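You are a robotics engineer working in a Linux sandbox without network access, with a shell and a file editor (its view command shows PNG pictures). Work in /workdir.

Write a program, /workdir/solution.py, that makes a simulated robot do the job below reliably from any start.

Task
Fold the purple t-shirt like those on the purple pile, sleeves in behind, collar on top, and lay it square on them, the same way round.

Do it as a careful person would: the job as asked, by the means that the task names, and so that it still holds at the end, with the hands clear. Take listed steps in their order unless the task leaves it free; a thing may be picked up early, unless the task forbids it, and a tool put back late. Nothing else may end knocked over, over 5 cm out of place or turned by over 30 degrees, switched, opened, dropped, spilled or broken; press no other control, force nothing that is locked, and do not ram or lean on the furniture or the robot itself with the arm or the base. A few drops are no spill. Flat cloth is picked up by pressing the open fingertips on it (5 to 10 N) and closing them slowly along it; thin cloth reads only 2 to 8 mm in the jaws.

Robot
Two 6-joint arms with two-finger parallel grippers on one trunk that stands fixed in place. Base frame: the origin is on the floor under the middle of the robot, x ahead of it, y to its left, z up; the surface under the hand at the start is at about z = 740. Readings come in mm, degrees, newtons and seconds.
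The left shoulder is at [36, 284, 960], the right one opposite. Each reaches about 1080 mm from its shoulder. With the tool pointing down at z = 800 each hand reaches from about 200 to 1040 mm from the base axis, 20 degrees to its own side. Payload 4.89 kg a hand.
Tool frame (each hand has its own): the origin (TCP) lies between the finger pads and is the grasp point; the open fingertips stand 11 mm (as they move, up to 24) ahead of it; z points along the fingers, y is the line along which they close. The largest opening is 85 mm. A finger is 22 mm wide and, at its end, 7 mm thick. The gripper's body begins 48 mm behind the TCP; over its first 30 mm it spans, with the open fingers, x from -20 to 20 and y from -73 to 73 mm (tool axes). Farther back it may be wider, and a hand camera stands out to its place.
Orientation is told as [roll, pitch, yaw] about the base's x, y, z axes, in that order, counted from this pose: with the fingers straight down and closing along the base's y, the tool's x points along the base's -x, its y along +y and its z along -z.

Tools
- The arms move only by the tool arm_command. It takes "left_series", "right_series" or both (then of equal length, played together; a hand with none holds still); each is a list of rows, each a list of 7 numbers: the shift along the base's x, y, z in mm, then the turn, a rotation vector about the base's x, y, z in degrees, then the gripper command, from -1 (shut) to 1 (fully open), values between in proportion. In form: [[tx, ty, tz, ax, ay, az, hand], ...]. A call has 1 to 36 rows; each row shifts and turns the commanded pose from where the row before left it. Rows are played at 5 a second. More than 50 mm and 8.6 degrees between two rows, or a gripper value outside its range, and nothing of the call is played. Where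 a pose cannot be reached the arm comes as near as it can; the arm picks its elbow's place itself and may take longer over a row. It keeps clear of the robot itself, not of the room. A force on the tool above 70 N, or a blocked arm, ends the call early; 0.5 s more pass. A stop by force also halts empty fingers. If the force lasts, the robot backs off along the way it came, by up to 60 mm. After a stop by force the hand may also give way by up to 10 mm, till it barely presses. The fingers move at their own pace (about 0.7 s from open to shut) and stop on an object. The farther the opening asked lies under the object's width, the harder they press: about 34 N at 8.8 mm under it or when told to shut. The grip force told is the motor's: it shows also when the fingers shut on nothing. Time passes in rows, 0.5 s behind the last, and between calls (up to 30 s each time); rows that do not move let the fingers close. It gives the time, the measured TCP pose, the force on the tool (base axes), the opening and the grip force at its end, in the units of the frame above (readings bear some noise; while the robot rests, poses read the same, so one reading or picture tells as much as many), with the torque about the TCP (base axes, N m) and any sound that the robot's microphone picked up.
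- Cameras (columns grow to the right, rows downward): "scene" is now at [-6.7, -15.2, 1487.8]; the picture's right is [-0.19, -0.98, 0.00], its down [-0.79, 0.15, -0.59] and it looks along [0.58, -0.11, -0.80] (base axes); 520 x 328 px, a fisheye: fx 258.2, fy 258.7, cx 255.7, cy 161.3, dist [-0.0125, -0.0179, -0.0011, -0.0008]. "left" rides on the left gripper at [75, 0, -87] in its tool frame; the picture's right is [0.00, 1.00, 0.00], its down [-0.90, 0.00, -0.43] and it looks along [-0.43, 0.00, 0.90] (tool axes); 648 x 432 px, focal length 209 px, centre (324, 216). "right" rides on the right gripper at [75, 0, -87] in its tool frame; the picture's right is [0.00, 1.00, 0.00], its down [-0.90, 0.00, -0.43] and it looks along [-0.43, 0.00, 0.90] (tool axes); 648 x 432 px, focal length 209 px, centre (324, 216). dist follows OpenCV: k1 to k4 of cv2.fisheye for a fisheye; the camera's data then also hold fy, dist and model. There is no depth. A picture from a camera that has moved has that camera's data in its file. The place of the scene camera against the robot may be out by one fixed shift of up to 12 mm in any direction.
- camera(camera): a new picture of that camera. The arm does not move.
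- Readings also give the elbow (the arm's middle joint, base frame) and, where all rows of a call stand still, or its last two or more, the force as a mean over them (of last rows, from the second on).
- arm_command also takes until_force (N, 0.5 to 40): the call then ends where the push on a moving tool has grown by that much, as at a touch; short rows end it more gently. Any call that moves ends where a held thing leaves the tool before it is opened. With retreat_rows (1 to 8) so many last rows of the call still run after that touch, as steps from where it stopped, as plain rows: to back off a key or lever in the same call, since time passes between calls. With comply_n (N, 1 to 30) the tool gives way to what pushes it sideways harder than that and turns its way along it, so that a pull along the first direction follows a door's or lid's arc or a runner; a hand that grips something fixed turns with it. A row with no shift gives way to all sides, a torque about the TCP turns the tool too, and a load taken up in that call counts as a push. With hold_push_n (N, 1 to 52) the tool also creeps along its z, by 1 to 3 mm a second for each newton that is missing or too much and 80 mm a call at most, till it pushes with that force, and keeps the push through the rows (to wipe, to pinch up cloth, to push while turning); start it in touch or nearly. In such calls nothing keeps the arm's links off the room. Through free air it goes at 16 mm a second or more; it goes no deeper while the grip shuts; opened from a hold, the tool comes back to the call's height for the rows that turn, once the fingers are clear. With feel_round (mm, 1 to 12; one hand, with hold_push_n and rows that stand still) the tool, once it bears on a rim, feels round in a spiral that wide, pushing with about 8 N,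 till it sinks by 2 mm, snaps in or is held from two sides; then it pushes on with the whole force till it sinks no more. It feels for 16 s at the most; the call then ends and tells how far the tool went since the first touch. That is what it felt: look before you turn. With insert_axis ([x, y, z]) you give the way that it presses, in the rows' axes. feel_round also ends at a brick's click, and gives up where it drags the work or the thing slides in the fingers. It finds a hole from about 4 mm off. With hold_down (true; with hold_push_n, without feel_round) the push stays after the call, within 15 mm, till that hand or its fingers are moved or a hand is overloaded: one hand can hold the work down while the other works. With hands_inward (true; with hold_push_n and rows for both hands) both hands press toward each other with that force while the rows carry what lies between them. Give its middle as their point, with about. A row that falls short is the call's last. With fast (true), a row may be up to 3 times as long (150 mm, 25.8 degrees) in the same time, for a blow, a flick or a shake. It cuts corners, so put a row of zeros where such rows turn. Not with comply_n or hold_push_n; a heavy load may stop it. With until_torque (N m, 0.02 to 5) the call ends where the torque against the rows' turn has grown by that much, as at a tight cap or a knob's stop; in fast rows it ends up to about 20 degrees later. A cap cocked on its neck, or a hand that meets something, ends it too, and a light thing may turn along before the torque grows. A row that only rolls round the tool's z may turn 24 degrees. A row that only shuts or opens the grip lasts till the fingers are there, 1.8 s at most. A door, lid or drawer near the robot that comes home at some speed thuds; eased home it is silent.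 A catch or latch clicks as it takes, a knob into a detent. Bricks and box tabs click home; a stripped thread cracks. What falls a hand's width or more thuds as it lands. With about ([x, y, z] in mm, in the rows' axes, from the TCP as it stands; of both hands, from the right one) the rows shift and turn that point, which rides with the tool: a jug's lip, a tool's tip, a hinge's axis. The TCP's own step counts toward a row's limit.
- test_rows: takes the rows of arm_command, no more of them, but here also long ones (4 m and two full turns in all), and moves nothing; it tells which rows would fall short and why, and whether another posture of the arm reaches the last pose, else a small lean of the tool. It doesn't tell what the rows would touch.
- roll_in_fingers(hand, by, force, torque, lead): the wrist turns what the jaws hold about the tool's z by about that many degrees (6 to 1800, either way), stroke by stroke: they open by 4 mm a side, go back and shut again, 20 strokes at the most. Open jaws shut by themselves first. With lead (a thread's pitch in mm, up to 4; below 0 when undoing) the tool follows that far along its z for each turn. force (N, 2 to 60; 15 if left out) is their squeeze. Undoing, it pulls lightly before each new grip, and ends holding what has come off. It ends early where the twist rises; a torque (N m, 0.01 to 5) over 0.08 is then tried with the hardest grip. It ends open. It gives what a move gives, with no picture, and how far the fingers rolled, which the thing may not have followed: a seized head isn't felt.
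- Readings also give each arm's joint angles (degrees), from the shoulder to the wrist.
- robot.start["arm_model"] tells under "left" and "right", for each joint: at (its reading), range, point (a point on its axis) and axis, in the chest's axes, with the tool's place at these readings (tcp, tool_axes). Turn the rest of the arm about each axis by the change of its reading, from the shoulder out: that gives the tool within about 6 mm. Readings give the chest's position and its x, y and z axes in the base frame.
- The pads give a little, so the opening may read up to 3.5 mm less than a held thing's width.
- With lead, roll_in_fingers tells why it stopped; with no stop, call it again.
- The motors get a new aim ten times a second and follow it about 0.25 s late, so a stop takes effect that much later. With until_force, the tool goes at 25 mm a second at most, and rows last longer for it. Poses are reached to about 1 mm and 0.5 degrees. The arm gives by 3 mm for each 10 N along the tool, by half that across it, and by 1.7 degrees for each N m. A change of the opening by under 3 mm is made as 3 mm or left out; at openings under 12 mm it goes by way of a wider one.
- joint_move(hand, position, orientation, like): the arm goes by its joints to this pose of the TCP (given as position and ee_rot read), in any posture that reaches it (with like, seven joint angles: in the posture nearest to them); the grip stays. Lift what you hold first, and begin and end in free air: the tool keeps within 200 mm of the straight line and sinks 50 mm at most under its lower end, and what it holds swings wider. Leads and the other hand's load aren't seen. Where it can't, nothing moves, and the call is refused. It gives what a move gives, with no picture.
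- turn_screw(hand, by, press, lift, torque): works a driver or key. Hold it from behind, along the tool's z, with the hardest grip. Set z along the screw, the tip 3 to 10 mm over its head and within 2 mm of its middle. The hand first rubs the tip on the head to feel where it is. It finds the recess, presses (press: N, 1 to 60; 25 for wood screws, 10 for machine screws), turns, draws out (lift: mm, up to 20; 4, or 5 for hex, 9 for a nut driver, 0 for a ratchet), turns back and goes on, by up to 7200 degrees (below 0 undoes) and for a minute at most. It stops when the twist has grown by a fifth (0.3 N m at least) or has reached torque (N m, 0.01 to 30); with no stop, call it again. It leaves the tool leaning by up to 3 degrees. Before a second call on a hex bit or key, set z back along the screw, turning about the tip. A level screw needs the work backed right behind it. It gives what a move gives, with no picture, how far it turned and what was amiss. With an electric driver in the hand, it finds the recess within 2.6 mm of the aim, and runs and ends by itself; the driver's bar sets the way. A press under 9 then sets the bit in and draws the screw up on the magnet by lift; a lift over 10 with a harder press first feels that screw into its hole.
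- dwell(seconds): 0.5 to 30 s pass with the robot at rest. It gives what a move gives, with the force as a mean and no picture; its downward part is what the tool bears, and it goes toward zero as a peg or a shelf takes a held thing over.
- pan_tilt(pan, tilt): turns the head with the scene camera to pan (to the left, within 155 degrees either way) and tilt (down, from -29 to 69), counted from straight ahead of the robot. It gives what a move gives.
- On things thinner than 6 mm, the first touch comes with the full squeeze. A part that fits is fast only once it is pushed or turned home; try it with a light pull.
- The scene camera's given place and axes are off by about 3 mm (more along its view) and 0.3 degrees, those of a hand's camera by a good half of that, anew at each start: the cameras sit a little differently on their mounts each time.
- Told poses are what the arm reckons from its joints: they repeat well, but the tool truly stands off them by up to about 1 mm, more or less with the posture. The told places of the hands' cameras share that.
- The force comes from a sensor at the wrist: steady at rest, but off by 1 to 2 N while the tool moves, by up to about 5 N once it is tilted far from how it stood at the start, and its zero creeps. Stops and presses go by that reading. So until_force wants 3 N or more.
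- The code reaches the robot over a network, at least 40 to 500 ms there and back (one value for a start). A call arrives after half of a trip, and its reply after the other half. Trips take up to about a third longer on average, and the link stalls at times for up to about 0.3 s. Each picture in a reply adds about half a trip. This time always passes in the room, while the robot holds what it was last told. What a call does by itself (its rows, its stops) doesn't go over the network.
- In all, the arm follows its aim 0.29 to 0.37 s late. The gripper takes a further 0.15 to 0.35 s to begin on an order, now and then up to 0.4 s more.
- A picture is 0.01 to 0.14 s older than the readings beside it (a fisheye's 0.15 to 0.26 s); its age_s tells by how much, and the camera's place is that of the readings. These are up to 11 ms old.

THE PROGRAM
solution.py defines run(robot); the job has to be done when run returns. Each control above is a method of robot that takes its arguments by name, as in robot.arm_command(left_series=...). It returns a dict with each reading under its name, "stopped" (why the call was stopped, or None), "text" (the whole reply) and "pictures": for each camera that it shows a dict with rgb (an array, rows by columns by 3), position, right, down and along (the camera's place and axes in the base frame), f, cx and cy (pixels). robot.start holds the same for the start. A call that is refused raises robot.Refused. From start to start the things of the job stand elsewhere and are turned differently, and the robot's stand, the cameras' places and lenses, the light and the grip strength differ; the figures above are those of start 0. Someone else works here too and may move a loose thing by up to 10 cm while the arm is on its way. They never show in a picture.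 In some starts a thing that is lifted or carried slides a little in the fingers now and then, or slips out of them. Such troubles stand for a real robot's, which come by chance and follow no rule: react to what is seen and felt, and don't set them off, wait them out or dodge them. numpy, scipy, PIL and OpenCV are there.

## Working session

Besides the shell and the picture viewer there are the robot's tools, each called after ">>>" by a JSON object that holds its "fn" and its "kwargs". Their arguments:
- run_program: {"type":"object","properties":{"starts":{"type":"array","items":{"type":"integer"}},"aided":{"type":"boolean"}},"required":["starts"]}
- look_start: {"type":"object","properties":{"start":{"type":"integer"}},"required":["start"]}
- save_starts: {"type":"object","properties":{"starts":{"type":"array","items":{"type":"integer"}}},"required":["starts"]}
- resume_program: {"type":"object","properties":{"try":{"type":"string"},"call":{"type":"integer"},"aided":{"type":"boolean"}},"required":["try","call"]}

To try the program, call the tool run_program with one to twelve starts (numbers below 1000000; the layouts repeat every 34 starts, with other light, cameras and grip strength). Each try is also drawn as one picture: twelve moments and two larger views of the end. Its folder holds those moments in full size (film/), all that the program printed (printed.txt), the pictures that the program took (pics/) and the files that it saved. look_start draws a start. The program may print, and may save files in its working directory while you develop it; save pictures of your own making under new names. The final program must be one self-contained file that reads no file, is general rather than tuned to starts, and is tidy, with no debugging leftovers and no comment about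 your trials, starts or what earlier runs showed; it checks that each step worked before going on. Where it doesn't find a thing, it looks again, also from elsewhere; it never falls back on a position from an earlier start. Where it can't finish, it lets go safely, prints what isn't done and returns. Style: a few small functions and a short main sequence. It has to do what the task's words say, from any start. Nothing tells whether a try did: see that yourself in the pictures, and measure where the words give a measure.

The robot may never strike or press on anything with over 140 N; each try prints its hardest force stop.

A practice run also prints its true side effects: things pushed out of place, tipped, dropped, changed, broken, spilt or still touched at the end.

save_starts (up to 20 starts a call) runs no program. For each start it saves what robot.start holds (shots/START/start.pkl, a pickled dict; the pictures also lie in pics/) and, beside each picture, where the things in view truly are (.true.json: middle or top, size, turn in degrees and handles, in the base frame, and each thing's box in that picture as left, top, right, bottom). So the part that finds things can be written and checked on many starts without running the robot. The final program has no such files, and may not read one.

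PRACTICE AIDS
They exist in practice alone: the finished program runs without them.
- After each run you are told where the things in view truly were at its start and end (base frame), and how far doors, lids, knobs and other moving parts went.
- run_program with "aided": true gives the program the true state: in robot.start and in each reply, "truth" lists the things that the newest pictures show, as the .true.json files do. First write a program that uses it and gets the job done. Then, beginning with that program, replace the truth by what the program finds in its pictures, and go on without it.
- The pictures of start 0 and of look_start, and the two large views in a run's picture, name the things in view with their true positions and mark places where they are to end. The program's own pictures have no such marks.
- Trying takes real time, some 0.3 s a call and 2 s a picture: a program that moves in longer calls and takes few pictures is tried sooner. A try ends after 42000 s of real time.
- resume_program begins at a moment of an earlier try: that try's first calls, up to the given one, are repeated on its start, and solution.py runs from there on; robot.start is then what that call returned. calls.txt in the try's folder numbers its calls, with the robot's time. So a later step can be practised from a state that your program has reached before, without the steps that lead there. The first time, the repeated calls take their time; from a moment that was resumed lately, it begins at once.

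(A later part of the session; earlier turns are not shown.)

```bash
cd /workdir; ls; wc -l src/*.py dev/*.py mock/*.py
```

```text
dev
mock
pics
runs
shots
solution.py
src
start0
    81 src/a_head.py
   131 src/b_see.py
   115 src/c_shirt.py
   173 src/d_arms.py
    64 src/e_plan.py
   132 src/f_steps.py
   208 src/g_main.py
    31 dev/dry.py
    18 dev/e1.py
    22 dev/e2.py
    44 dev/e3.py
   175 dev/e4.py
    23 dev/fits.py
    10 dev/ld.py
    83 dev/lib.py
    12 dev/looks.py
     9 dev/mk.py
    18 dev/mont.py
    11 dev/piles.py
    14 dev/seq.py
    13 dev/starts.py
    36 dev/tail.py
   372 mock/cloth.py
    31 mock/full.py
   188 mock/jit.py
     7 mock/par.py
    35 mock/t1.py
    30 mock/t2.py
   162 mock/world.py
  2248 total
```

```bash
cd /workdir; cat src/a_head.py src/b_see.py src/c_shirt.py
```

```text
"""Spread out the crumpled t-shirt, fold it like those on the pile and lay it on them."""
import itertools
from collections import namedtuple

import cv2
import numpy as np
from scipy import ndimage
from scipy.optimize import least_squares
from scipy.spatial import cKDTree
from scipy.spatial.transform import Rotation

HANDS = ("left", "right")
TABLE_Z = 740.0
PILE_HEIGHT = 41.0
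FOLDED_SIZE = (215.0, 200.0)
FOLDED_PRINT = (-62.0, 20.0)


class Trouble(Exception):
    """A step has failed; the shirt has to be put down and looked at again."""


class GiveUp(Exception):
    """The job cannot be finished."""


# ---------------------------------------------------------------- plane geometry

def unit(v):
    return np.asarray(v, float) / (np.linalg.norm(v, axis=-1, keepdims=True) + 1e-9)


def along(degrees):
    return np.array([np.cos(np.radians(degrees)), np.sin(np.radians(degrees))])


def bearing(v):
    return np.degrees(np.arctan2(v[1], v[0]))


def across(v):
    return np.asarray(v)[..., ::-1] * (-1, 1)


def wrap(degrees, period=360.0):
    return (degrees + period / 2) % period - period / 2


class Box(namedtuple("Box", "centre heading length width", defaults=(0, 0))):
    """A rectangle in the plane. Its own coordinates run along the heading and to the left of it."""

    def axes(self):
        return np.array([along(self.heading), along(self.heading + 90)])

    def place(self, own):
        return self.centre + np.asarray(own, float) @ self.axes()

    def own(self, points):
        return (np.asarray(points, float)[..., :2] - self.centre) @ self.axes().T

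    def outside(self, points):
        """Signed distance of points from the outline, negative within."""
        over = np.abs(self.own(points)) - (self.length / 2, self.width / 2)
        return np.linalg.norm(np.maximum(over, 0), axis=-1) + np.minimum(over.max(-1), 0)

    def corners(self):
        return self.place(np.array([[1, 1], [1, -1], [-1, -1], [-1, 1]]) * (self.length / 2, self.width / 2))


def box_round(points):
    """The smallest rectangle round the points, headed along its longer side."""
    centre, (a, b), angle = cv2.minAreaRect(np.asarray(points, np.float32))
    return Box(np.array(centre), angle + (0 if a >= b else 90), max(a, b), min(a, b))


def snug(box, outline):
    """The rectangle near the box whose sides follow the outline best, whatever sticks out here and there."""
    numbers = least_squares(lambda p: Box(p[:2], *p[2:]).outside(outline), [*box.centre, *box[1:]],
                            loss="cauchy", f_scale=5).x
    return Box(numbers[:2], *numbers[2:])


# ---------------------------------------------------------------- pictures

def project(picture, points):
    """Pixels of base-frame points; those out of view land far outside the picture."""
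    axes = np.array([picture["right"], picture["down"], picture["along"]], np.float32)
    x, y, z = np.moveaxis((points - np.asarray(picture["position"], np.float32)) @ axes.T, -1, 0)
    if picture.get("model") == "fisheye":
        radius = np.hypot(x, y) + 1e-6
        angle = np.arctan2(radius, z)
        scale = angle * np.polyval([*picture["dist"][::-1], 1.0], angle ** 2) / radius
        scale = np.where(angle < 1.0, scale, 1e4)
    else:
        scale = np.where(z > 1, 1 / np.maximum(z, 1), 1e4)
    u = picture["cx"] + picture["f"] * x * scale
    v = picture["cy"] + picture.get("fy", picture["f"]) * y * scale
    return np.stack([u - 0.5, v - 0.5], -1).astype(np.float32)


def colours(rgb):
    """Redness, yellowness and brightness as logarithms; the first two hardly change with the light."""
    red, green, blue = np.moveaxis(np.log(rgb.astype(np.float32) + 6), -1, 0)
    return red - green, green - blue, green


def is_purple(rgb):
    redness, yellowness, _ = colours(rgb)
    return (yellowness < -0.13) & (redness > 0.03) & (rgb[..., 2] > 22)


def disc(radius):
    size = 2 * max(1, round(radius)) + 1
    return cv2.getStructuringElement(cv2.MORPH_ELLIPSE, (size, size))


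def morph(mask, operation, radius):
    return cv2.morphologyEx(mask.astype(np.uint8), operation, disc(radius)) > 0


def blobs(mask, least):
    """The connected parts of a mask that have at least so many pixels, the largest first."""
    count, labels, stats, _ = cv2.connectedComponentsWithStats(mask.astype(np.uint8))
    order = sorted(range(1, count), key=lambda i: -stats[i, cv2.CC_STAT_AREA])
    return [labels == i for i in order if stats[i, cv2.CC_STAT_AREA] >= least]


class Grid:
    """A level patch of the base frame as an image: columns run along x, rows along y."""

    def __init__(self, centre, half_size, step):
        self.step = step
        self.origin = np.asarray(centre, float) - half_size
        ticks = np.arange(0, 2 * half_size, step, dtype=np.float32)
        self.points = np.stack(np.meshgrid(ticks, ticks), -1) + self.origin.astype(np.float32)

    def view(self, picture, height):
        """The picture as it falls on the patch at that height; what is out of view is black."""
        level = np.full(self.points.shape[:2] + (1,), height, np.float32)
        pixels = project(picture, np.concatenate([self.points, level], -1))
        return cv2.remap(np.ascontiguousarray(picture["rgb"]), pixels, None, cv2.INTER_LINEAR)

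    def pixels(self, points):
        return (np.asarray(points) - self.origin) / self.step

    def outline(self, mask):
        contours, _ = cv2.findContours(mask.astype(np.uint8), cv2.RETR_EXTERNAL, cv2.CHAIN_APPROX_NONE)
        return max(contours, key=len)[:, 0] * self.step + self.origin

    def area(self, mask):
        return mask.sum() * self.step ** 2


def cloth_masks(rgb, step):
    """All the purple cloth in a top view, and the pale print on it."""
    purple = morph(is_purple(rgb), cv2.MORPH_OPEN, 1)
    if not purple.any():
        return purple, purple
    redness, _, brightness = colours(rgb)
    pale = (redness < np.median(redness[purple]) - 0.2) & (brightness > np.median(brightness[purple]) + 0.4)
    pale = morph(pale & ~purple & morph(purple, cv2.MORPH_CLOSE, 36 / step), cv2.MORPH_OPEN, 1)
    return morph(purple | pale, cv2.MORPH_CLOSE, 1), pale


def find_table(pictures):
    """The table top: the rectangle round all that has the colour of the wood beside the shirts."""
    grid = Grid((900, 100), 1300, 6.0)
    top = np.zeros(grid.points.shape[:2], bool)
    for picture in pictures:
        rgb = cv2.GaussianBlur(grid.view(picture, TABLE_Z), (0, 0), 0.8)
        cloth = morph(is_purple(rgb), cv2.MORPH_OPEN, 3) & (np.linalg.norm(grid.points, axis=-1) < 1200)
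        beside = morph(cloth, cv2.MORPH_DILATE, 12) & ~morph(cloth, cv2.MORPH_DILATE, 4) & (rgb[..., 0] > 30)
        if beside.sum() < 200:
            continue
        redness, yellowness, _ = colours(rgb)
        red, yellow = np.median(redness[beside]), np.median(yellowness[beside])
        wood = (np.abs(redness - red) < 0.09) & (np.abs(yellowness - yellow) < 0.3 * yellow)
        wood = morph(wood, cv2.MORPH_OPEN, 4)
        top |= sum((part for part in blobs(wood, 300) if (part & beside).any()), cloth)
    parts = blobs(morph(top, cv2.MORPH_CLOSE, 4), 3000)
    if not parts:
        return None
    rough = box_round(grid.outline(morph(parts[0], cv2.MORPH_OPEN, 8)))
    ends = []
    for own in rough.own(grid.points[parts[0]]).T:
        counts, edges = np.histogram(own, np.arange(own.min(), own.max() + 12, 12))
        full = np.flatnonzero(counts > 0.45 * np.percentile(counts, 70))
        ends.append((edges[full[0]], edges[full[-1] + 1]))
    return Box(rough.place(np.mean(ends, 1)), rough.heading, *np.ptp(ends, axis=1))


def find_pile(picture, near, radius):
    """The top shirt of the pile, headed towards its collar: a purple rectangle with the print at one end."""
    grid = Grid(near, radius + 200, 3.0 if radius < 300 else 5.0)
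    cloth, pale = cloth_masks(grid.view(picture, TABLE_Z + PILE_HEIGHT), grid.step)
    found = []
    for mark in blobs(morph(pale, cv2.MORPH_CLOSE, 20 / grid.step), 2500 / grid.step ** 2):
        middle = grid.points[mark & pale].mean(0)
        close = np.linalg.norm(grid.points - middle, axis=-1) < 260
        for heading in range(0, 360, 5):
            box = Box(Box(middle, heading).place(np.negative(FOLDED_PRINT)), heading, *FOLDED_SIZE)
            gaps = box.outside(grid.points[close])
            score = cloth[close][gaps < 0].mean() - cloth[close][(gaps > 10) & (gaps < 40)].mean()
            if score > 0.6 and np.linalg.norm(box.centre - near) < radius:
                found.append((score, box, mark))
    if not found:
        return None
    _, box, mark = max(found, key=lambda entry: entry[0])
    outline = grid.outline(max(blobs(cloth, 1), key=lambda part: (part & mark).sum()))
    box = snug(box, outline[np.abs(box.outside(outline)) < 45])
    return box if np.abs(np.subtract(box[2:], FOLDED_SIZE)).max() < 50 else None



# ---------------------------------------------------------------- the shirt's shape

# The flat shirt, from the middle of its hem: along towards the collar, and to the side.
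HEM_CORNER, ARMPIT, CUFF, SLEEVE_TIP = (0, 169), (275, 169), (256, 210), (360, 256)
SHOULDER, NECK_SIDE, COLLAR_TIP, NAPE = (415, 135), (444, 62), (460, 50), (442, 0)
HALF_PATTERN = np.array([(0, 0), HEM_CORNER, ARMPIT, CUFF, SLEEVE_TIP, SHOULDER, NECK_SIDE, COLLAR_TIP, NAPE], float)
PRINT_MIDDLE = (286, 15)
SPACING = 6.0


def resample(polygon):
    """Evenly spaced points round a polygon, anticlockwise, and the outward normals there."""
    if cv2.contourArea(np.float32(polygon), True) < 0:
        polygon = polygon[::-1]
    closed = np.vstack([polygon, polygon[:1]])
    walked = np.append(0, np.cumsum(np.linalg.norm(np.diff(closed, axis=0), axis=1)))
    points = np.stack([np.interp(np.arange(0, walked[-1], SPACING), walked, c) for c in closed.T], -1)
    return points, across(unit(np.roll(points, 2, 0) - np.roll(points, -2, 0)))


PATTERN, PATTERN_NORMALS = resample(np.vstack([HALF_PATTERN, HALF_PATTERN[-2:0:-1] * (1, -1)]))


class Sight:
    """The loose shirt as seen from above."""

    def __init__(self, grid, mask, pale):
        self.points, self.printed = grid.points[mask], grid.points[pale & mask]
        self.area, self.print_area = grid.area(mask), grid.area(pale & mask)
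        self.centre = self.points.mean(0)
        self.outline, self.normals = resample(ndimage.gaussian_filter1d(grid.outline(mask), 1.5, axis=0, mode="wrap"))
        self.tree = cKDTree(np.hstack([self.outline, 18 * self.normals]))

    def matches(self, frame):
        """For each point of the pattern laid at the frame: how well the outline follows it, and which point does."""
        gap, nearest = self.tree.query(np.hstack([frame.place(PATTERN), 18 * PATTERN_NORMALS @ frame.axes()]))
        return np.exp(-(gap / 11) ** 2), nearest

    def settle(self, frame):
        """Nudges the pattern on to the stretches of outline that it nearly follows."""
        for softness in (0.25, 0.25, 0.5, 0.5, 1, 1):
            quality, nearest = self.matches(frame)
            placed, normals = frame.place(PATTERN), self.normals[nearest]
            levers = np.column_stack([normals, (across(placed - frame.centre) * normals).sum(1) / 300])
            weighted = levers.T * quality ** softness
            errors = ((self.outline[nearest] - placed) * normals).sum(1)
            change = np.linalg.solve(weighted @ levers + 0.5 * np.eye(3), weighted @ errors)
            frame = Box(frame.centre + change[:2], frame.heading + np.degrees(change[2] / 300))
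        return frame

    def support(self, frame):
        """The length of outline that the pattern explains, less a share for all that speaks against it."""
        quality, _ = self.matches(frame)
        polygon = np.float32(PATTERN[::2])
        stray = np.mean([cv2.pointPolygonTest(polygon, p, True) < -12 for p in frame.own(self.points[::97]).tolist()])
        support = SPACING * quality.sum() - stray * self.area / 50
        if self.print_area > 1500:
            support += 150 * (np.linalg.norm(frame.own(self.printed).mean(0) - PRINT_MIDDLE) < 45)
        return support

    def fit(self):
        """Where the flat pattern lies, judged by as much of its outline as shows."""
        guesses = []
        for heading in range(0, 360, 5):
            axes = Box(0, heading).axes()
            seen, known = np.nonzero(self.normals @ (PATTERN_NORMALS @ axes).T > 0.96)
            offsets = self.outline[seen] - PATTERN[known] @ axes - self.centre
            votes, *edges = np.histogram2d(*offsets.T, bins=100, range=[(-600, 600)] * 2)
            votes = cv2.GaussianBlur(votes, (0, 0), 0.7)
            row, column = np.unravel_index(votes.argmax(), votes.shape)
            guesses.append((votes.max(), Box(self.centre + (edges[0][row] + 6, edges[1][column] + 6), heading)))
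        guesses.sort(key=lambda guess: -guess[0])
        return max((self.settle(frame) for _, frame in guesses[:24]), key=self.support)

    def follows(self, frame, start, end):
        """The share of the pattern's edge within a rectangle of its own coordinates that shows in the outline."""
        within = ((PATTERN >= np.minimum(start, end)) & (PATTERN <= np.maximum(start, end))).all(1)
        return np.mean(self.matches(frame)[0][within] > 0.25)

    def nearest(self, point):
        return self.outline[np.linalg.norm(self.outline - point, axis=1).argmin()]

    def ends(self):
        """The two points of the outline that lie farthest apart."""
        distances = np.linalg.norm(self.outline[:, None] - self.outline, axis=-1)
        return self.outline[list(np.unravel_index(distances.argmax(), distances.shape))]

    def grip(self, point):
        """Where to pinch for a point of the outline, and along which line."""
        inward = unit(self.points[np.linalg.norm(self.points - point, axis=1) < 45].mean(0) - point)
        return point + 16 * inward, inward


def sight_of(pictures, bench, centre):
    """Joins hand-camera pictures into one view of the loose shirt; None if it is in none of them."""
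    grid = Grid(centre, 560, 2.5)
    level = np.dstack([grid.points, np.full(grid.points.shape[:2], TABLE_Z + 4, np.float32)])
    nearest = np.full(level.shape[:2], np.inf)
    cloth, pale = np.zeros((2,) + nearest.shape, bool)
    for picture in pictures:
        column, row = np.moveaxis(project(picture, level), -1, 0)
        clear = (np.abs(column - picture["cx"]) < picture["cx"] - 2) & (row > 1) & (row < picture["cy"] + 22)
        eye = np.asarray(picture["position"])
        over_pile = eye[:2] + (grid.points - eye[:2]) * (1 - PILE_HEIGHT / (eye[2] - TABLE_Z))
        clear &= np.minimum(bench.pile.outside(over_pile), bench.pile.outside(grid.points)) > 28
        distance = np.where(clear, np.linalg.norm(grid.points - eye[:2], axis=-1), np.inf)
        better = distance < nearest
        for merged, mask in zip((cloth, pale), cloth_masks(grid.view(picture, TABLE_Z + 4), grid.step)):
            merged[better] = mask[better]
        nearest = np.minimum(nearest, distance)
    parts = blobs(cloth & (bench.table.outside(grid.points) < 25), 8000 / grid.step ** 2)
    return Sight(grid, ndimage.binary_fill_holes(parts[0]), pale) if parts else None
```

```bash
cd /workdir; cat src/d_arms.py src/e_plan.py
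```

```text
# ---------------------------------------------------------------- the arms

SIDE = {"left": 1, "right": -1}
BASE = {hand: np.array([60.0, 420.0 * side]) for hand, side in SIDE.items()}
FINGERTIP = 22.0
ARM_SPAN = (170.0, 803.0)
UPRIGHT_REACH = 895.0
FULL_REACH = 1035.0


class Pose(namedtuple("Pose", "point yaw lean opening")):
    """Where the fingertips are, the hand's turn, the way it leans (degrees along x and y), the jaws' opening."""

    def rotation(self):
        return (Rotation.from_rotvec([self.lean[1], -self.lean[0], 0], degrees=True)
                * Rotation.from_euler("z", self.yaw, degrees=True))

    def pointing(self):
        angle = np.radians(np.linalg.norm(self.lean))
        return np.append(unit(self.lean) * np.sin(angle), -np.cos(angle))

    def tcp(self):
        return self.point - FINGERTIP * self.pointing()

    def blend(self, other, part):
        return Pose(*(a + (b - a) * part for a, b in zip(self[:3], other[:3])), other.opening)

    def shifted(self, x=0.0, y=0.0, z=0.0):
        return self._replace(point=self.point + (x, y, z))


def arm_heading(hand, point):
    """The direction of the upright plane in which the arm lies when its wrist is over the point."""
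    offset = point[:2] - BASE[hand]
    return bearing(offset) + SIDE[hand] * np.degrees(np.arcsin(134 / max(np.linalg.norm(offset), 140)))


def arm_span(hand, pose):
    """How far the forearm's end has to be from the shoulder for this pose."""
    pointing = pose.pointing()
    wrist = pose.point - (242 + FINGERTIP) * pointing
    outward = along(arm_heading(hand, wrist))
    wrist = wrist - 100 * unit(np.cross(pointing, np.append(across(outward), 0)))
    return np.hypot(max((wrist[:2] - BASE[hand]) @ outward, 0), wrist[2] - 960)


def reaching(hand, spot, height, yaw, opening=0.0, lean=(0, 0), outward=None):
    """The pose at that height over the table, leaning more than asked only where the arm's length needs it."""
    point = np.append(spot, TABLE_Z + height)
    heading = arm_heading(hand, point)
    outward = along(heading if outward is None else outward)
    pose = Pose(point, heading + np.clip(yaw - heading, -160, 160), np.asarray(lean, float), opening)
    step = 2.0 if arm_span(hand, pose) > ARM_SPAN[1] else -2.0
    for _ in range(int(np.interp(height, [0, 150], [20, 35]))):
        if ARM_SPAN[0] <= arm_span(hand, pose) <= ARM_SPAN[1]:
            break
        pose = pose._replace(lean=pose.lean + step * outward)
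    return pose


def pinching(hand, spot, closing, opening, others):
    """Both fingertips on the table, closing along the given line if reach allows, the camera away from others."""
    heading = arm_heading(hand, spot)
    distance = np.linalg.norm(spot - BASE[hand])
    liked, freedom = heading, np.interp(distance, [UPRIGHT_REACH, FULL_REACH], [60, 10])
    if distance < UPRIGHT_REACH:
        inward = sum(200 * unit(other - spot) / np.linalg.norm(other - spot) for other in others)
        liked, freedom = heading + np.clip(wrap(bearing(along(heading) + 2 * inward) - heading), -60, 60), 90
    yaw = liked + np.clip(wrap(bearing(closing) + 90 - liked, 180), -freedom, freedom)
    pose = reaching(hand, spot, 0, yaw, opening, outward=yaw)
    return pose.shifted(z=11 * np.sin(np.radians(np.linalg.norm(pose.lean))))


def between(start, end, part):
    """The hands' poses part of the way along; two hands swing round each other instead of cutting the corner."""
    poses = {hand: start[hand].blend(end[hand], part) for hand in start}
    if len(poses) == 2:
        first, now, last = ((p["left"].point - p["right"].point)[:2] for p in (start, poses, end))
        missing = unit(now) * np.interp(part, [0, 1], np.linalg.norm([first, last], axis=1)) - now
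        poses = {hand: pose.shifted(*SIDE[hand] * missing / 2) for hand, pose in poses.items()}
    return poses


def rows_between(start, end, step):
    """The fewest rows that take the hands from start to end by at most step mm a row."""
    for count in itertools.count(1):
        path = [between(start, end, i / count) for i in range(count + 1)]
        rows = {hand: np.array([[*(b.tcp() - a.tcp()), *(b.rotation() * a.rotation().inv()).as_rotvec(degrees=True),
                                 b.opening / 42.5 - 1] for a, b in itertools.pairwise(p[hand] for p in path)])
                for hand in start}
        every = np.vstack(list(rows.values()))
        turn = max(abs(end[hand].yaw - start[hand].yaw) for hand in start) / count
        if np.linalg.norm(every[:, :3], axis=1).max() <= step and max(turn, *np.linalg.norm(every[:, 3:6], axis=1)) <= 8:
            return rows


class Arms:
    """Moves the two hands through poses and keeps track of where they are."""

    def __init__(self, robot):
        self.robot = robot
        self.pan = None
        self.pose = {}
        for hand in HANDS:
            opening = robot.start[hand + "_opening"]
            self.pose[hand] = Pose(None, 0.0, None, min(opening, 85.0) if opening > 15 else 0.0)
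        self.read(robot.start)

    def read(self, reply):
        self.reply = reply
        for hand, last in self.pose.items():
            rotation = Rotation.from_euler("xyz", reply[hand + "_ee_rot"], degrees=True)
            pointing = rotation.apply([0, 0, -1])
            lean = unit(pointing[:2]) * np.degrees(np.arccos(min(1.0, -pointing[2])))
            upright = Rotation.from_rotvec([lean[1], -lean[0], 0], degrees=True).inv() * rotation
            point = reply[hand + "_position"] + FINGERTIP * pointing
            heading = arm_heading(hand, point)
            yaw = heading + wrap(upright.as_rotvec(degrees=True)[2] - heading)
            self.pose[hand] = Pose(point, yaw, lean, last.opening)

    def play(self, series, **options):
        """Sends rows for the hands named; tells whether all of them were played."""
        for first in range(0, len(next(iter(series.values()))), 36):
            part = {hand + "_series": np.array(rows[first:first + 36], float).tolist() for hand, rows in series.items()}
            self.read(self.robot.arm_command(**part, **options))
            for hand in series:
                self.pose[hand] = self.pose[hand]._replace(opening=(part[hand + "_series"][-1][6] + 1) * 42.5)
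            if self.reply["stopped"]:
                return False
        return True

    def move(self, *stops, step=48.0, **options):
        """Takes the hands through the stops, each a pose for one or both of them."""
        at = {hand: self.pose[hand] for hand in HANDS if any(hand in stop for stop in stops)}
        legs = []
        for stop in stops:
            legs.append(rows_between(at, {**at, **stop}, step))
            at.update(stop)
        return self.play({hand: np.vstack([leg[hand] for leg in legs]) for hand in at}, **options)

    def jaws(self, hands, openings, **options):
        """Rows that stand still, one for each opening."""
        return self.play({hand: [[0] * 6 + [opening / 42.5 - 1] for opening in openings] for hand in hands}, **options)

    def to(self, spots, height, turn=0.0, lean=(0, 0)):
        """A stop with the hands over these spots, their jaws as they are."""
        return {hand: reaching(hand, spot, height, self.pose[hand].yaw + turn, self.pose[hand].opening, lean)
                for hand, spot in spots.items()}

    def spots(self, hands=HANDS):
        return {hand: self.pose[hand].point[:2] for hand in hands}

    def turn_to(self, spots):
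        """The turn of the line through both hands when they go to these spots."""
        now = self.spots()
        return wrap(bearing(spots["left"] - spots["right"]) - bearing(now["left"] - now["right"]))

    def holding(self):
        return [hand for hand in HANDS if self.pose[hand].opening == 0 and self.reply[hand + "_opening"] > 0.8]

    def face(self, spot):
        """Turns the head to the spot, unless it is well in view already."""
        if abs(self.pan - bearing(spot)) > 20:
            self.turn_head(bearing(spot))

    def turn_head(self, pan):
        self.pan = float(pan)
        self.robot.pan_tilt(pan=self.pan, tilt=47)

    def picture(self, camera):
        return self.robot.camera(camera=camera)["pictures"][camera]


# ---------------------------------------------------------------- where to work

TOO_AWKWARD = 8.0


def strain(hand, spots, reach=FULL_REACH):
    """How awkward it is for the hand to reach the spots: nothing when near, a lot when it cannot."""
    distance = np.linalg.norm(spots - BASE[hand], axis=-1)
    return ((np.maximum(distance - reach + 160, 0) / 160) ** 2 + np.maximum(distance - reach, 0) / 2
            + np.maximum(330 - distance, 0) / 20)


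def off_arm(hand, spot, other):
    """How far the other spot lies to the inner side of the arm that reaches the spot."""
    arm, offset = spot - BASE[hand], other - BASE[hand]
    part = np.clip((arm * offset).sum(-1) / (arm * arm).sum(-1), 0, 1)
    distance = np.linalg.norm(offset - part[..., None] * arm, axis=-1)
    inner = SIDE[hand] * (arm[..., 1] * offset[..., 0] - arm[..., 0] * offset[..., 1]) > 0
    return np.where(inner | (part == 1), distance, -distance)


def pair_strain(left, right, reach=FULL_REACH):
    """The same for both hands at once, which also have to keep clear of each other's arms."""
    room = np.minimum(off_arm("left", left, right), off_arm("right", right, left))
    return (strain("left", left, reach) + strain("right", right, reach)
            + (np.maximum(200 - room, 0) / 80) ** 2 + np.maximum(130 - room, 0) / 3)


def either_way(first, second):
    return np.minimum(pair_strain(first, second), pair_strain(second, first))


def hands_for(first, second):
    """The hands that take two spots, shared out the easier way."""
    return HANDS if pair_strain(first, second) <= pair_strain(second, first) else HANDS[::-1]


class Bench:
    """The table and the pile on it."""

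    def __init__(self, table, pile):
        self.table, self.pile = table, pile
        own = np.mgrid[-table.length / 2:table.length / 2:25, -table.width / 2:table.width / 2:25]
        spots = table.place(own.reshape(2, -1).T)
        self.spots = spots[np.minimum(strain("left", spots), strain("right", spots)) < 30]

    def crowding(self, spots):
        """The cost of cloth lying at the spots: nothing when well on the table and clear of the pile."""
        clear = np.minimum(-self.table.outside(spots) - 15, self.pile.outside(spots) - 35)
        return (np.clip(60 - clear, 0, 60) / 60) ** 2 + np.maximum(-clear, 0) / 10

    def cover(self, at, lengthwise, crosswise):
        """The cost of cloth covering a rectangle of own coordinates."""
        return sum(self.crowding(at(a, b)) for a in np.linspace(*lengthwise, 3) for b in np.linspace(*crosswise, 3))

    def best(self, headings, cost):
        """The least cost and its frame; cost gets a heading and a function that places own coordinates."""
        found = []
        for heading in headings:
            costs = cost(heading, lambda *own: Box(self.spots, heading).place(own))
            found.append((costs.min(), Box(self.spots[costs.argmin()], heading)))
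        return min(found, key=lambda entry: entry[0])
```

```bash
cd /workdir; cat src/f_steps.py src/g_main.py dev/tail.py
```

```text
# ---------------------------------------------------------------- looking

def survey(arms):
    """Finds the table and the pile, turning the head until it has."""
    pictures = list(arms.robot.start["pictures"].values())
    for pan in (0, -40, 40):
        arms.turn_head(pan)
        pictures.insert(0, arms.picture("scene"))
        table = find_table(pictures)
        pile = next(filter(None, (find_pile(picture, np.array([600.0, 0.0]), 800) for picture in pictures)), None)
        if table and pile:
            return Bench(table, pile)
        stand_back(arms, HANDS)
    raise GiveUp("the table or the pile was not found")


def stand_back(arms, hands):
    arms.move({hand: reaching(hand, BASE[hand] + (380, 30 * SIDE[hand]), 420, 0, 85) for hand in hands})


def locate(arms, bench):
    """Roughly where the loose shirt lies, as the head's camera sees it."""
    grid = Grid((800, 0), 900, 5.0)
    free = (bench.pile.outside(grid.points) > 40) & (bench.table.outside(grid.points) < 0)
    for pan in (None, -40, 40):
        if pan:
            stand_back(arms, HANDS)
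            arms.turn_head(pan)
        cloth, _ = cloth_masks(grid.view(arms.picture("scene"), TABLE_Z + 15), grid.step)
        for part in blobs(cloth & free, 6000 / grid.step ** 2):
            return grid.points[part].mean(0)
    raise GiveUp("the loose shirt was not found")


def overhead(hand, spot, height):
    """The pose from which the hand's camera looks down on the spot and on what lies inward of it."""
    offset = spot - BASE[hand]
    spot = BASE[hand] + unit(offset) * np.clip(np.linalg.norm(offset), 330, 870)
    return reaching(hand, spot, height, -90 * SIDE[hand], 85)


def look(arms, bench, centre):
    """The loose shirt from above, with both hands' cameras."""
    for _ in range(4):
        arms.move({hand: overhead(hand, centre + (0, 130 * SIDE[hand]), 430) for hand in HANDS})
        bench.pile = find_pile(arms.picture("scene"), bench.pile.centre, 150) or bench.pile
        sight = sight_of([arms.picture(hand) for hand in HANDS], bench, centre)
        if sight and abs(sight.centre[1] - centre[1]) < 120:
            return sight
        centre = sight.centre if sight else locate(arms, bench)
    raise GiveUp("the loose shirt was not found")


def print_faces_robot(arms):
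    """Whether the head's camera sees the print on the shirt that hangs between the hands."""
    picture = arms.picture("scene")
    below = (arms.pose["left"].point + arms.pose["right"].point) / 2 - (0, 0, 170)
    pixel = project(picture, below[None])[0, ::-1]
    purple = is_purple(picture["rgb"])
    parts = blobs(morph(purple, cv2.MORPH_OPEN, 1), 300)
    if not parts:
        raise Trouble("no shirt hangs between the hands")
    shirt = min(parts, key=lambda part: np.linalg.norm(np.argwhere(part) - pixel, axis=1).min())
    redness, _, brightness = colours(picture["rgb"])
    pale = (redness < np.median(redness[shirt]) - 0.15) & (brightness > np.median(brightness[shirt]) + 0.4)
    count = (pale & ~purple & ndimage.binary_fill_holes(morph(shirt, cv2.MORPH_CLOSE, 4))).sum()
    say("print pixels", count)
    return count > 100


# ---------------------------------------------------------------- handling cloth

def pinch(arms, grips, opening=40.0, thickness=6.0, push=7):
    """Presses open fingertips on the cloth and closes them; grips gives each hand its spot and closing line."""
    poses = {hand: pinching(hand, spot, closing, opening, [grips[other][0] for other in grips if other != hand])
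             for hand, (spot, closing) in grips.items()}
    above = {hand: reaching(hand, pose.point[:2], 120, pose.yaw, opening) for hand, pose in poses.items()}
    if not arms.move(above, {hand: pose.shifted(z=thickness + 2) for hand, pose in poses.items()}):
        raise Trouble("the hands were stopped on their way to the cloth")
    arms.jaws(poses, [opening] * V["still"] + [0], hold_push_n=push, insert_axis=[0, 0, -1])
    if len(arms.holding()) < len(grips):
        raise Trouble("a pinch missed the cloth")


def carry(arms, *stops, **options):
    """A move with cloth in the hands, which has to be there still at its end."""
    held = arms.holding()
    if not arms.move(*stops, **options) or arms.holding() != held:
        raise Trouble("the cloth slipped, or a hand was stopped")


def release(arms, hands, opening=34.0):
    """Opens the jaws, draws the fingers back along themselves and lifts them."""
    arms.jaws(hands, [opening])
    back = {hand: arms.pose[hand].shifted(*-35 * arms.pose[hand].pointing()) for hand in hands}
    arms.move(back, {hand: reaching(hand, pose.point[:2], pose.point[2] - TABLE_Z + 80, pose.yaw, opening)
                     for hand, pose in back.items()})


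def lay_strip(arms, bench, hand):
    """Hangs the shirt from one hand and lays it out in a line, both ends within reach."""
    def cost(heading, at):
        return (strain(hand, at(0, 0)) + strain(hand, at(500, 0), 930) + either_way(at(0, 0), at(480, 0))
                + bench.cover(at, (0, 500), (-90, 90)))
    _, frame = bench.best(range(0, 360, 20), cost)
    carry(arms, arms.to(arms.spots([hand]), max(250, arms.pose[hand].point[2] - TABLE_Z)),
          *(arms.to({hand: frame.place((a, 0))}, height) for a, height in ((500, 590), (60, 60), (0, 15))))
    release(arms, [hand])
    return frame.place((250, 0))


def let_go(arms, bench):
    """Puts down whatever is still held after a step has failed, and lifts the hands."""
    for _ in range(3):
        held = arms.holding()
        aloft = [hand for hand in held if arms.pose[hand].point[2] > TABLE_Z + 100]
        try:
            if len(aloft) == 1:
                free = [hand for hand in HANDS if hand not in aloft]
                release(arms, free)
                stand_back(arms, free)
                lay_strip(arms, bench, aloft[0])
            else:
                if aloft:
                    carry(arms, arms.to(arms.spots(), 70))
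                release(arms, HANDS)
            return
        except Trouble:
            continue


# ---------------------------------------------------------------- spreading

# How the shirt hangs when taken at two places: its depth, how far it stands out beside the hands,
# and the pairs of places that are likely to be taken next.
Hang = namedtuple("Hang", "depth margin next_pairs")
BY_SIDE = Hang(400, 50, [((255, 200), (255, -200))])
BY_HEM = Hang(450, 90, [((0, 160), (410, 135)), ((0, -160), (410, -135))])
BY_ENDS = Hang(330, 0, [((0, 230), (310, 120)), ((0, -230), (310, -120))])
FOLD_LINE = 104.0


def holds(sight, frame):
    """The pairs of outline points by which the shirt can be hung, the most promising first."""
    found = []
    own = frame.own(sight.points)
    at_hem = own[own[:, 0] < 90, 1]
    if sight.support(frame) > 280 and sight.area > 65000 and len(at_hem) and np.ptp(at_hem) > 220:
        corners = {side: sight.nearest(frame.place((-45, 215 * side))) for side in (1, -1)}
        gaps = {side: np.linalg.norm(frame.own(corners[side]) - (0, HEM_CORNER[1] * side)) for side in corners}
        for side in sorted(gaps, key=gaps.get):
            wanted = frame.place((SHOULDER[0], SHOULDER[1] * side))
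            shoulder = sight.nearest(wanted)
            if max(gaps[side], np.linalg.norm(shoulder - wanted)) < (80 if sight.area > 108000 else 22):
                found.append((BY_SIDE, corners[side], shoulder))
        if min(gaps.values()) < 40 and max(gaps.values()) < 140:
            found.append((BY_HEM, *corners.values()))
    return found + [(BY_ENDS, *sight.ends())]


def hang_up(arms, bench, height):
    """Lifts the shirt in front of the head's camera and draws it just taut; gives the distance of the hands."""
    width = np.linalg.norm(np.subtract(*arms.spots().values()))
    _, frame = bench.best(range(-15, 16, 15), lambda heading, at: (
        pair_strain(at(0, 230), at(0, -230), 980) + bench.cover(at, (-60, 60), (-230, 230))
        + (np.linalg.norm(at(0, 0) - (620, 100), axis=-1) / 200) ** 2))
    close, wide = ({hand: frame.place((0, SIDE[hand] * distance / 2)) for hand in HANDS} for distance in (width - 15, 620))
    carry(arms, arms.to(arms.spots(), 150), arms.to(close, height, arms.turn_to(close)))
    arms.face(frame.centre)
    arms.move(arms.to(wide, height), step=12, until_force=3.5)
    if len(arms.holding()) < 2:
        raise Trouble("the cloth slipped")
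    return np.linalg.norm(np.subtract(*arms.spots().values())) - 8


def lay_out(arms, bench, hang, width, sides):
    """Lays the hanging shirt down, trailing behind the hands; side 1 trails it away from the robot."""
    half, plans = width / 2, []
    for side in sides:
        def cost(heading, at):
            return (pair_strain(at(0, side * half), at(0, -side * half))
                    + pair_strain(at(hang.depth + 20, side * half), at(hang.depth + 20, -side * half), 1000)
                    + bench.cover(at, (0, hang.depth), (-half - hang.margin, half + hang.margin))
                    + np.mean([either_way(at(*a), at(*b)) for a, b in hang.next_pairs], 0))
        plans.append((*bench.best(range(30 - 90 * side, 151 - 90 * side, 15), cost), side))
    least, frame, side = min(plans, key=lambda plan: plan[0])
    say("lay", round(least, 1), frame, side, width)
    path = [({hand: frame.place((a, side * SIDE[hand] * half)) for hand in HANDS}, height)
            for a, height in ((hang.depth + 20, hang.depth + 40), (hang.depth + 20, hang.depth + 40), (70, 35), (0, 10))]
    turn = arms.turn_to(path[0][0])
    carry(arms, *(arms.to(spots, height, turn) for spots, height in path), step=42)
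    release(arms, HANDS)
    return frame.place((hang.depth / 2, 0))


def spread_once(arms, bench, sight, frame, choices):
    """Takes the shirt up by two places and lays it out more open than it was; gives where it then lies."""
    for hang, *points in choices:
        grips = [sight.grip(point) for point in points]
        spots = [spot for spot, _ in grips]
        say("hold", hang.depth, np.round(spots), frame.own(spots).round(), either_way(*spots))
        if either_way(*spots) < TOO_AWKWARD and np.linalg.norm(spots[0] - spots[1]) > 175:
            pinch(arms, dict(zip(hands_for(*spots), grips)))
            width = hang_up(arms, bench, hang.depth + 60)
            sides = (1, -1) if hang is BY_ENDS else (-1,) if print_faces_robot(arms) else (1,)
            return lay_out(arms, bench, hang, width, sides)
    grips = [(hand, sight.grip(point)) for point in sight.ends() for hand in HANDS]
    hand, grip = min(grips, key=lambda entry: strain(entry[0], entry[1][0]))
    stand_back(arms, [other for other in HANDS if other != hand])
    pinch(arms, {hand: grip})
    return lay_strip(arms, bench, hand)


def fold_line(sight, frame, strictness):
    """The shoulder's and the hem's end of a side's fold line, if the shirt lies face up with that side smooth."""
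    if sight.area < 115000 or sight.print_area < 300 or np.linalg.norm(frame.own(sight.printed).mean(0) - PRINT_MIDDLE) > 65:
        return None
    found = []
    for side in (1, -1):
        shares = [sight.follows(frame, (a, b * side), (c, d * side))
                  for a, b, c, d in ((-5, 70, 5, 165), (10, 160, 240, 175), (400, 65, 450, 160))]
        ends = [sight.nearest(frame.place((a, FOLD_LINE * side))) for a in (427, 0)]
        spots = [frame.place((frame.own(end)[0] + inset, FOLD_LINE * side)) for end, inset in zip(ends, (-15, 15))]
        say("side", side, np.round(shares, 2), frame.own(spots).round(), either_way(*spots))
        if min(shares) >= strictness and either_way(*spots) < TOO_AWKWARD:
            found.append((sum(shares), spots, side))
    return max(found, key=lambda entry: entry[0])[1:] if found else None


# ---------------------------------------------------------------- folding

# The hands' way while the sides are folded: distance from their last place towards the body, height, lean.
SIDE_FOLD_WAY = ((35, 380, 0), (55, 345, 0), (145, 250, 0), (205, 190, 0), (205, 190, 0),
                 (135, 170, 15), (75, 100, 35), (45, 45, 45), (0, 14, 45))
HALF_GRIP = 82.0


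def fold_sides(arms, bench, frame, spots, side):
    """Hangs the shirt from one fold line and lays it down to and fro, so that both sides end up underneath."""
    hands = hands_for(*spots)
    body = frame.heading - 90 * side
    pinch(arms, {hand: (spot, along(body)) for hand, spot in zip(hands, spots)}, opening=V["cw"])
    own = dict(zip(hands, Box(np.mean(spots, 0), body).own(spots)[:, 1]))

    def cost(heading, at):
        collar = heading + 90 * side
        ends = lambda a: (at(a, own["left"]), at(a, own["right"]))
        return (pair_strain(*ends(0), 950) + pair_strain(*ends(205), 1000) + np.minimum(pair_strain(*ends(-190), 870), 4)
                + 2 * bench.cover(at, (0, 220), (-240, 240)) + (wrap(heading - body) / 120) ** 2
                + 2 * pair_strain(at(104 - side * HALF_GRIP, 0), at(104 + side * HALF_GRIP, 0), 940)
                + (wrap(collar - bench.pile.heading) / 70) ** 2)
    least, place = bench.best(body + np.arange(-120, 121, 10), cost)
    say("fold", round(least, 1), place, body)
    turn = place.heading - body
    stops = [arms.to({hand: place.place((a * V["rev"] / 205, b)) for hand, b in own.items()}, height, turn, lean * V["ctilt"] * along(place.heading))
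             for a, height, lean in SIDE_FOLD_WAY]
    carry(arms, arms.to(arms.spots(), 150), stops[0], step=40)
    arms.picture("scene")
    carry(arms, *stops[1:], step=30)
    release(arms, HANDS, 24)
    return place.place((104, 0))


def strip_of(sight):
    """The rectangle of the shirt with its sides folded, headed towards the collar."""
    strip = snug(box_round(sight.outline), sight.outline)
    if sight.print_area > 1500 and strip.own(sight.printed).mean(0)[0] < 0:
        strip = strip._replace(heading=strip.heading + 180)
    say("strip", strip, strip.outside(sight.outline).max(), sight.print_area, strip.own(sight.printed).mean(0) if sight.print_area else None)
    return strip


def measure_pile(arms, bench):
    """The pile from straight above, with the right hand's camera."""
    arms.move({"right": overhead("right", bench.pile.centre + (0, 30), 250)})
    bench.pile = find_pile(arms.picture("right"), bench.pile.centre, 150) or bench.pile
    say("pile", bench.pile)


def fold_on_to_pile(arms, bench, strip):
    """Lifts the strip by its middle, so that it halves, and lays it on the pile from the collar's end."""
    offsets = {hand: HALF_GRIP * SIDE[hand] for hand in HANDS}
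    turn, ahead = wrap(bench.pile.heading - strip.heading), along(bench.pile.heading)
    if V["half"] == "mid":
        pinch(arms, {hand: (strip.place((0, b)), along(strip.heading)) for hand, b in offsets.items()}, V["hw"], 12, V["hpush"])
        carry(arms, arms.to(arms.spots(), 310), step=30)
        way = ((118, 265, 0), (112, 222, 0), (60, 190, 0), (-30, 115, 0.5), (-85, 55, 1), (-106, 20, 1))
    else:
        pinch(arms, {hand: (strip.place((strip.length / 2 - 22, b)), along(strip.heading)) for hand, b in offsets.items()}, V["hw"], 12, V["hpush"])
        carry(arms, *(arms.to({hand: strip.place((a, b)) for hand, b in offsets.items()}, height) for a, height in ((20, 280), (-100, 490))), step=35)
        way = ((118, 450, 0), (112, 395, 0), (60, 360, 0), (-115, 190, 0), (-115, 190, 0), (-40, 165, 0), (30, 100, -0.5), (80, 20, -1))
    stops = [arms.to({hand: bench.pile.place((a, b)) for hand, b in offsets.items()}, PILE_HEIGHT + height, turn, V["htilt"] * lean * ahead)
             for a, height, lean in way]
    arms.picture("scene")
    carry(arms, stops[0], step=35)
    arms.picture("scene")
    carry(arms, *stops[1:], step=25)
    arms.picture("scene")
    release(arms, HANDS, 24)


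# ---------------------------------------------------------------- the job

def do_job(arms, bench):
    centre = locate(arms, bench)
    for attempt in range(V["tries"]):
        sight = look(arms, bench, centre)
        frame, centre = sight.fit(), sight.centre
        say("LOOK", attempt, "area", sight.area, "print", sight.print_area, "support", round(sight.support(frame)), frame)
        line = fold_line(sight, frame, np.interp(attempt, V["relax"], [0.65, 0.2]))
        try:
            if not line:
                if attempt < V["tries"] - 1:
                    centre = spread_once(arms, bench, sight, frame, holds(sight, frame))
                continue
            centre = fold_sides(arms, bench, frame, *line)
            measure_pile(arms, bench)
            pile = bench.pile
            strip = strip_of(look(arms, bench, centre))
            bench.pile = pile
            fold_on_to_pile(arms, bench, strip)
            stand_back(arms, ["left"])
            arms.move({"right": overhead("right", bench.pile.centre + (0, 30), 250)})
            arms.picture("right")
            stand_back(arms, ["right"])
            arms.picture("scene")
            return
        except Trouble as trouble:
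            say("TROUBLE", trouble)
            let_go(arms, bench)
    raise GiveUp("the shirt could not be folded")


def run(robot):
    arms = Arms(robot)
    try:
        do_job(arms, survey(arms))
    except GiveUp as reason:
        print("Not done:", reason)


import os, time
V = dict(still=3, cw=36, rev=205, ctilt=1.0, half="mid", hw=36, hpush=7, htilt=35, tries=5, relax=[2, 4])
OUT = [None]
def say(*a):
    if OUT[0]: print('==', *a, file=OUT[0], flush=True)
class Log:
    def __init__(s,r):
        s.r=r; s.start=r.start; s.Refused=r.Refused; s.t0=time.time(); s.n=0; s.last=None; s.note(r.start,'start')
    def note(s,o,tag):
        T=[t for t in o.get('truth') or [] if t['name']=='purple t-shirt']; P=[t for t in o.get('truth') or [] if t['name'].startswith('folded')]
        f=lambda v:' '.join('%.0f'%x for x in v); p=lambda *a:print(*a,file=OUT[0],flush=True)
        if 'clock' not in o: p('#%d %s'%(s.n,tag)); return o
        p('#%d %s t=%.1f real=%.0f'%(s.n,tag,o['clock'],time.time()-s.t0),*['%s(%s|%s|F %s|o %.1f)'%(h[0],f(o[h+'_position']),f(o[h+'_ee_rot']),f(o[h+'_contact_force']),o[h+'_opening']) for h in HANDS],(o['stopped'] or '')[:120])
        for line in o.get('text','').split('\n'):
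            if 'short' in line or 'could not' in line or 'sound' in line: p('     !',line[:200])
        if T:
            t=' '.join(['     T',' | '.join(f(c) for c in T[0].get('own_corners',[])),'N',f(T[0].get('neck',[])),str({k:v for k,v in T[0].items() if k not in('name','own_corners','neck','box','corners','centre')})])
            if t!=s.last: p(t)
            s.last=t
        if P and tag.startswith(('start','camera s')): p('     P',[(q['centre'],q['yaw']+90) for q in P])
        return o
    def __getattr__(s,k):
        def call(**kw):
            s.n+=1
            return s.note(getattr(s.r,k)(**kw),k[:6]+' '+(kw.get('camera') or ''))
        return call
run_plain = run
def variants(sid):
    k=[0,2,4,5,8,9,10,11,15,27,30,33].index(sid)
    V.update(half='top' if k%3==2 else 'mid',hw=(36,50)[k%2],hpush=(7,10)[k//2%2],htilt=(35,10)[k//6],ctilt=(1,1,.5,1)[k%4],still=(3,2)[k//3%2],cw=(36,28)[k//4%2])
def run(robot):
    OUT[0] = open('log.txt', 'w'); np.set_printoptions(suppress=True, precision=1, linewidth=200)
    variants(int(os.getcwd().split('start')[-1].split('_')[0])); say(V)
    run_plain(Log(robot))
```

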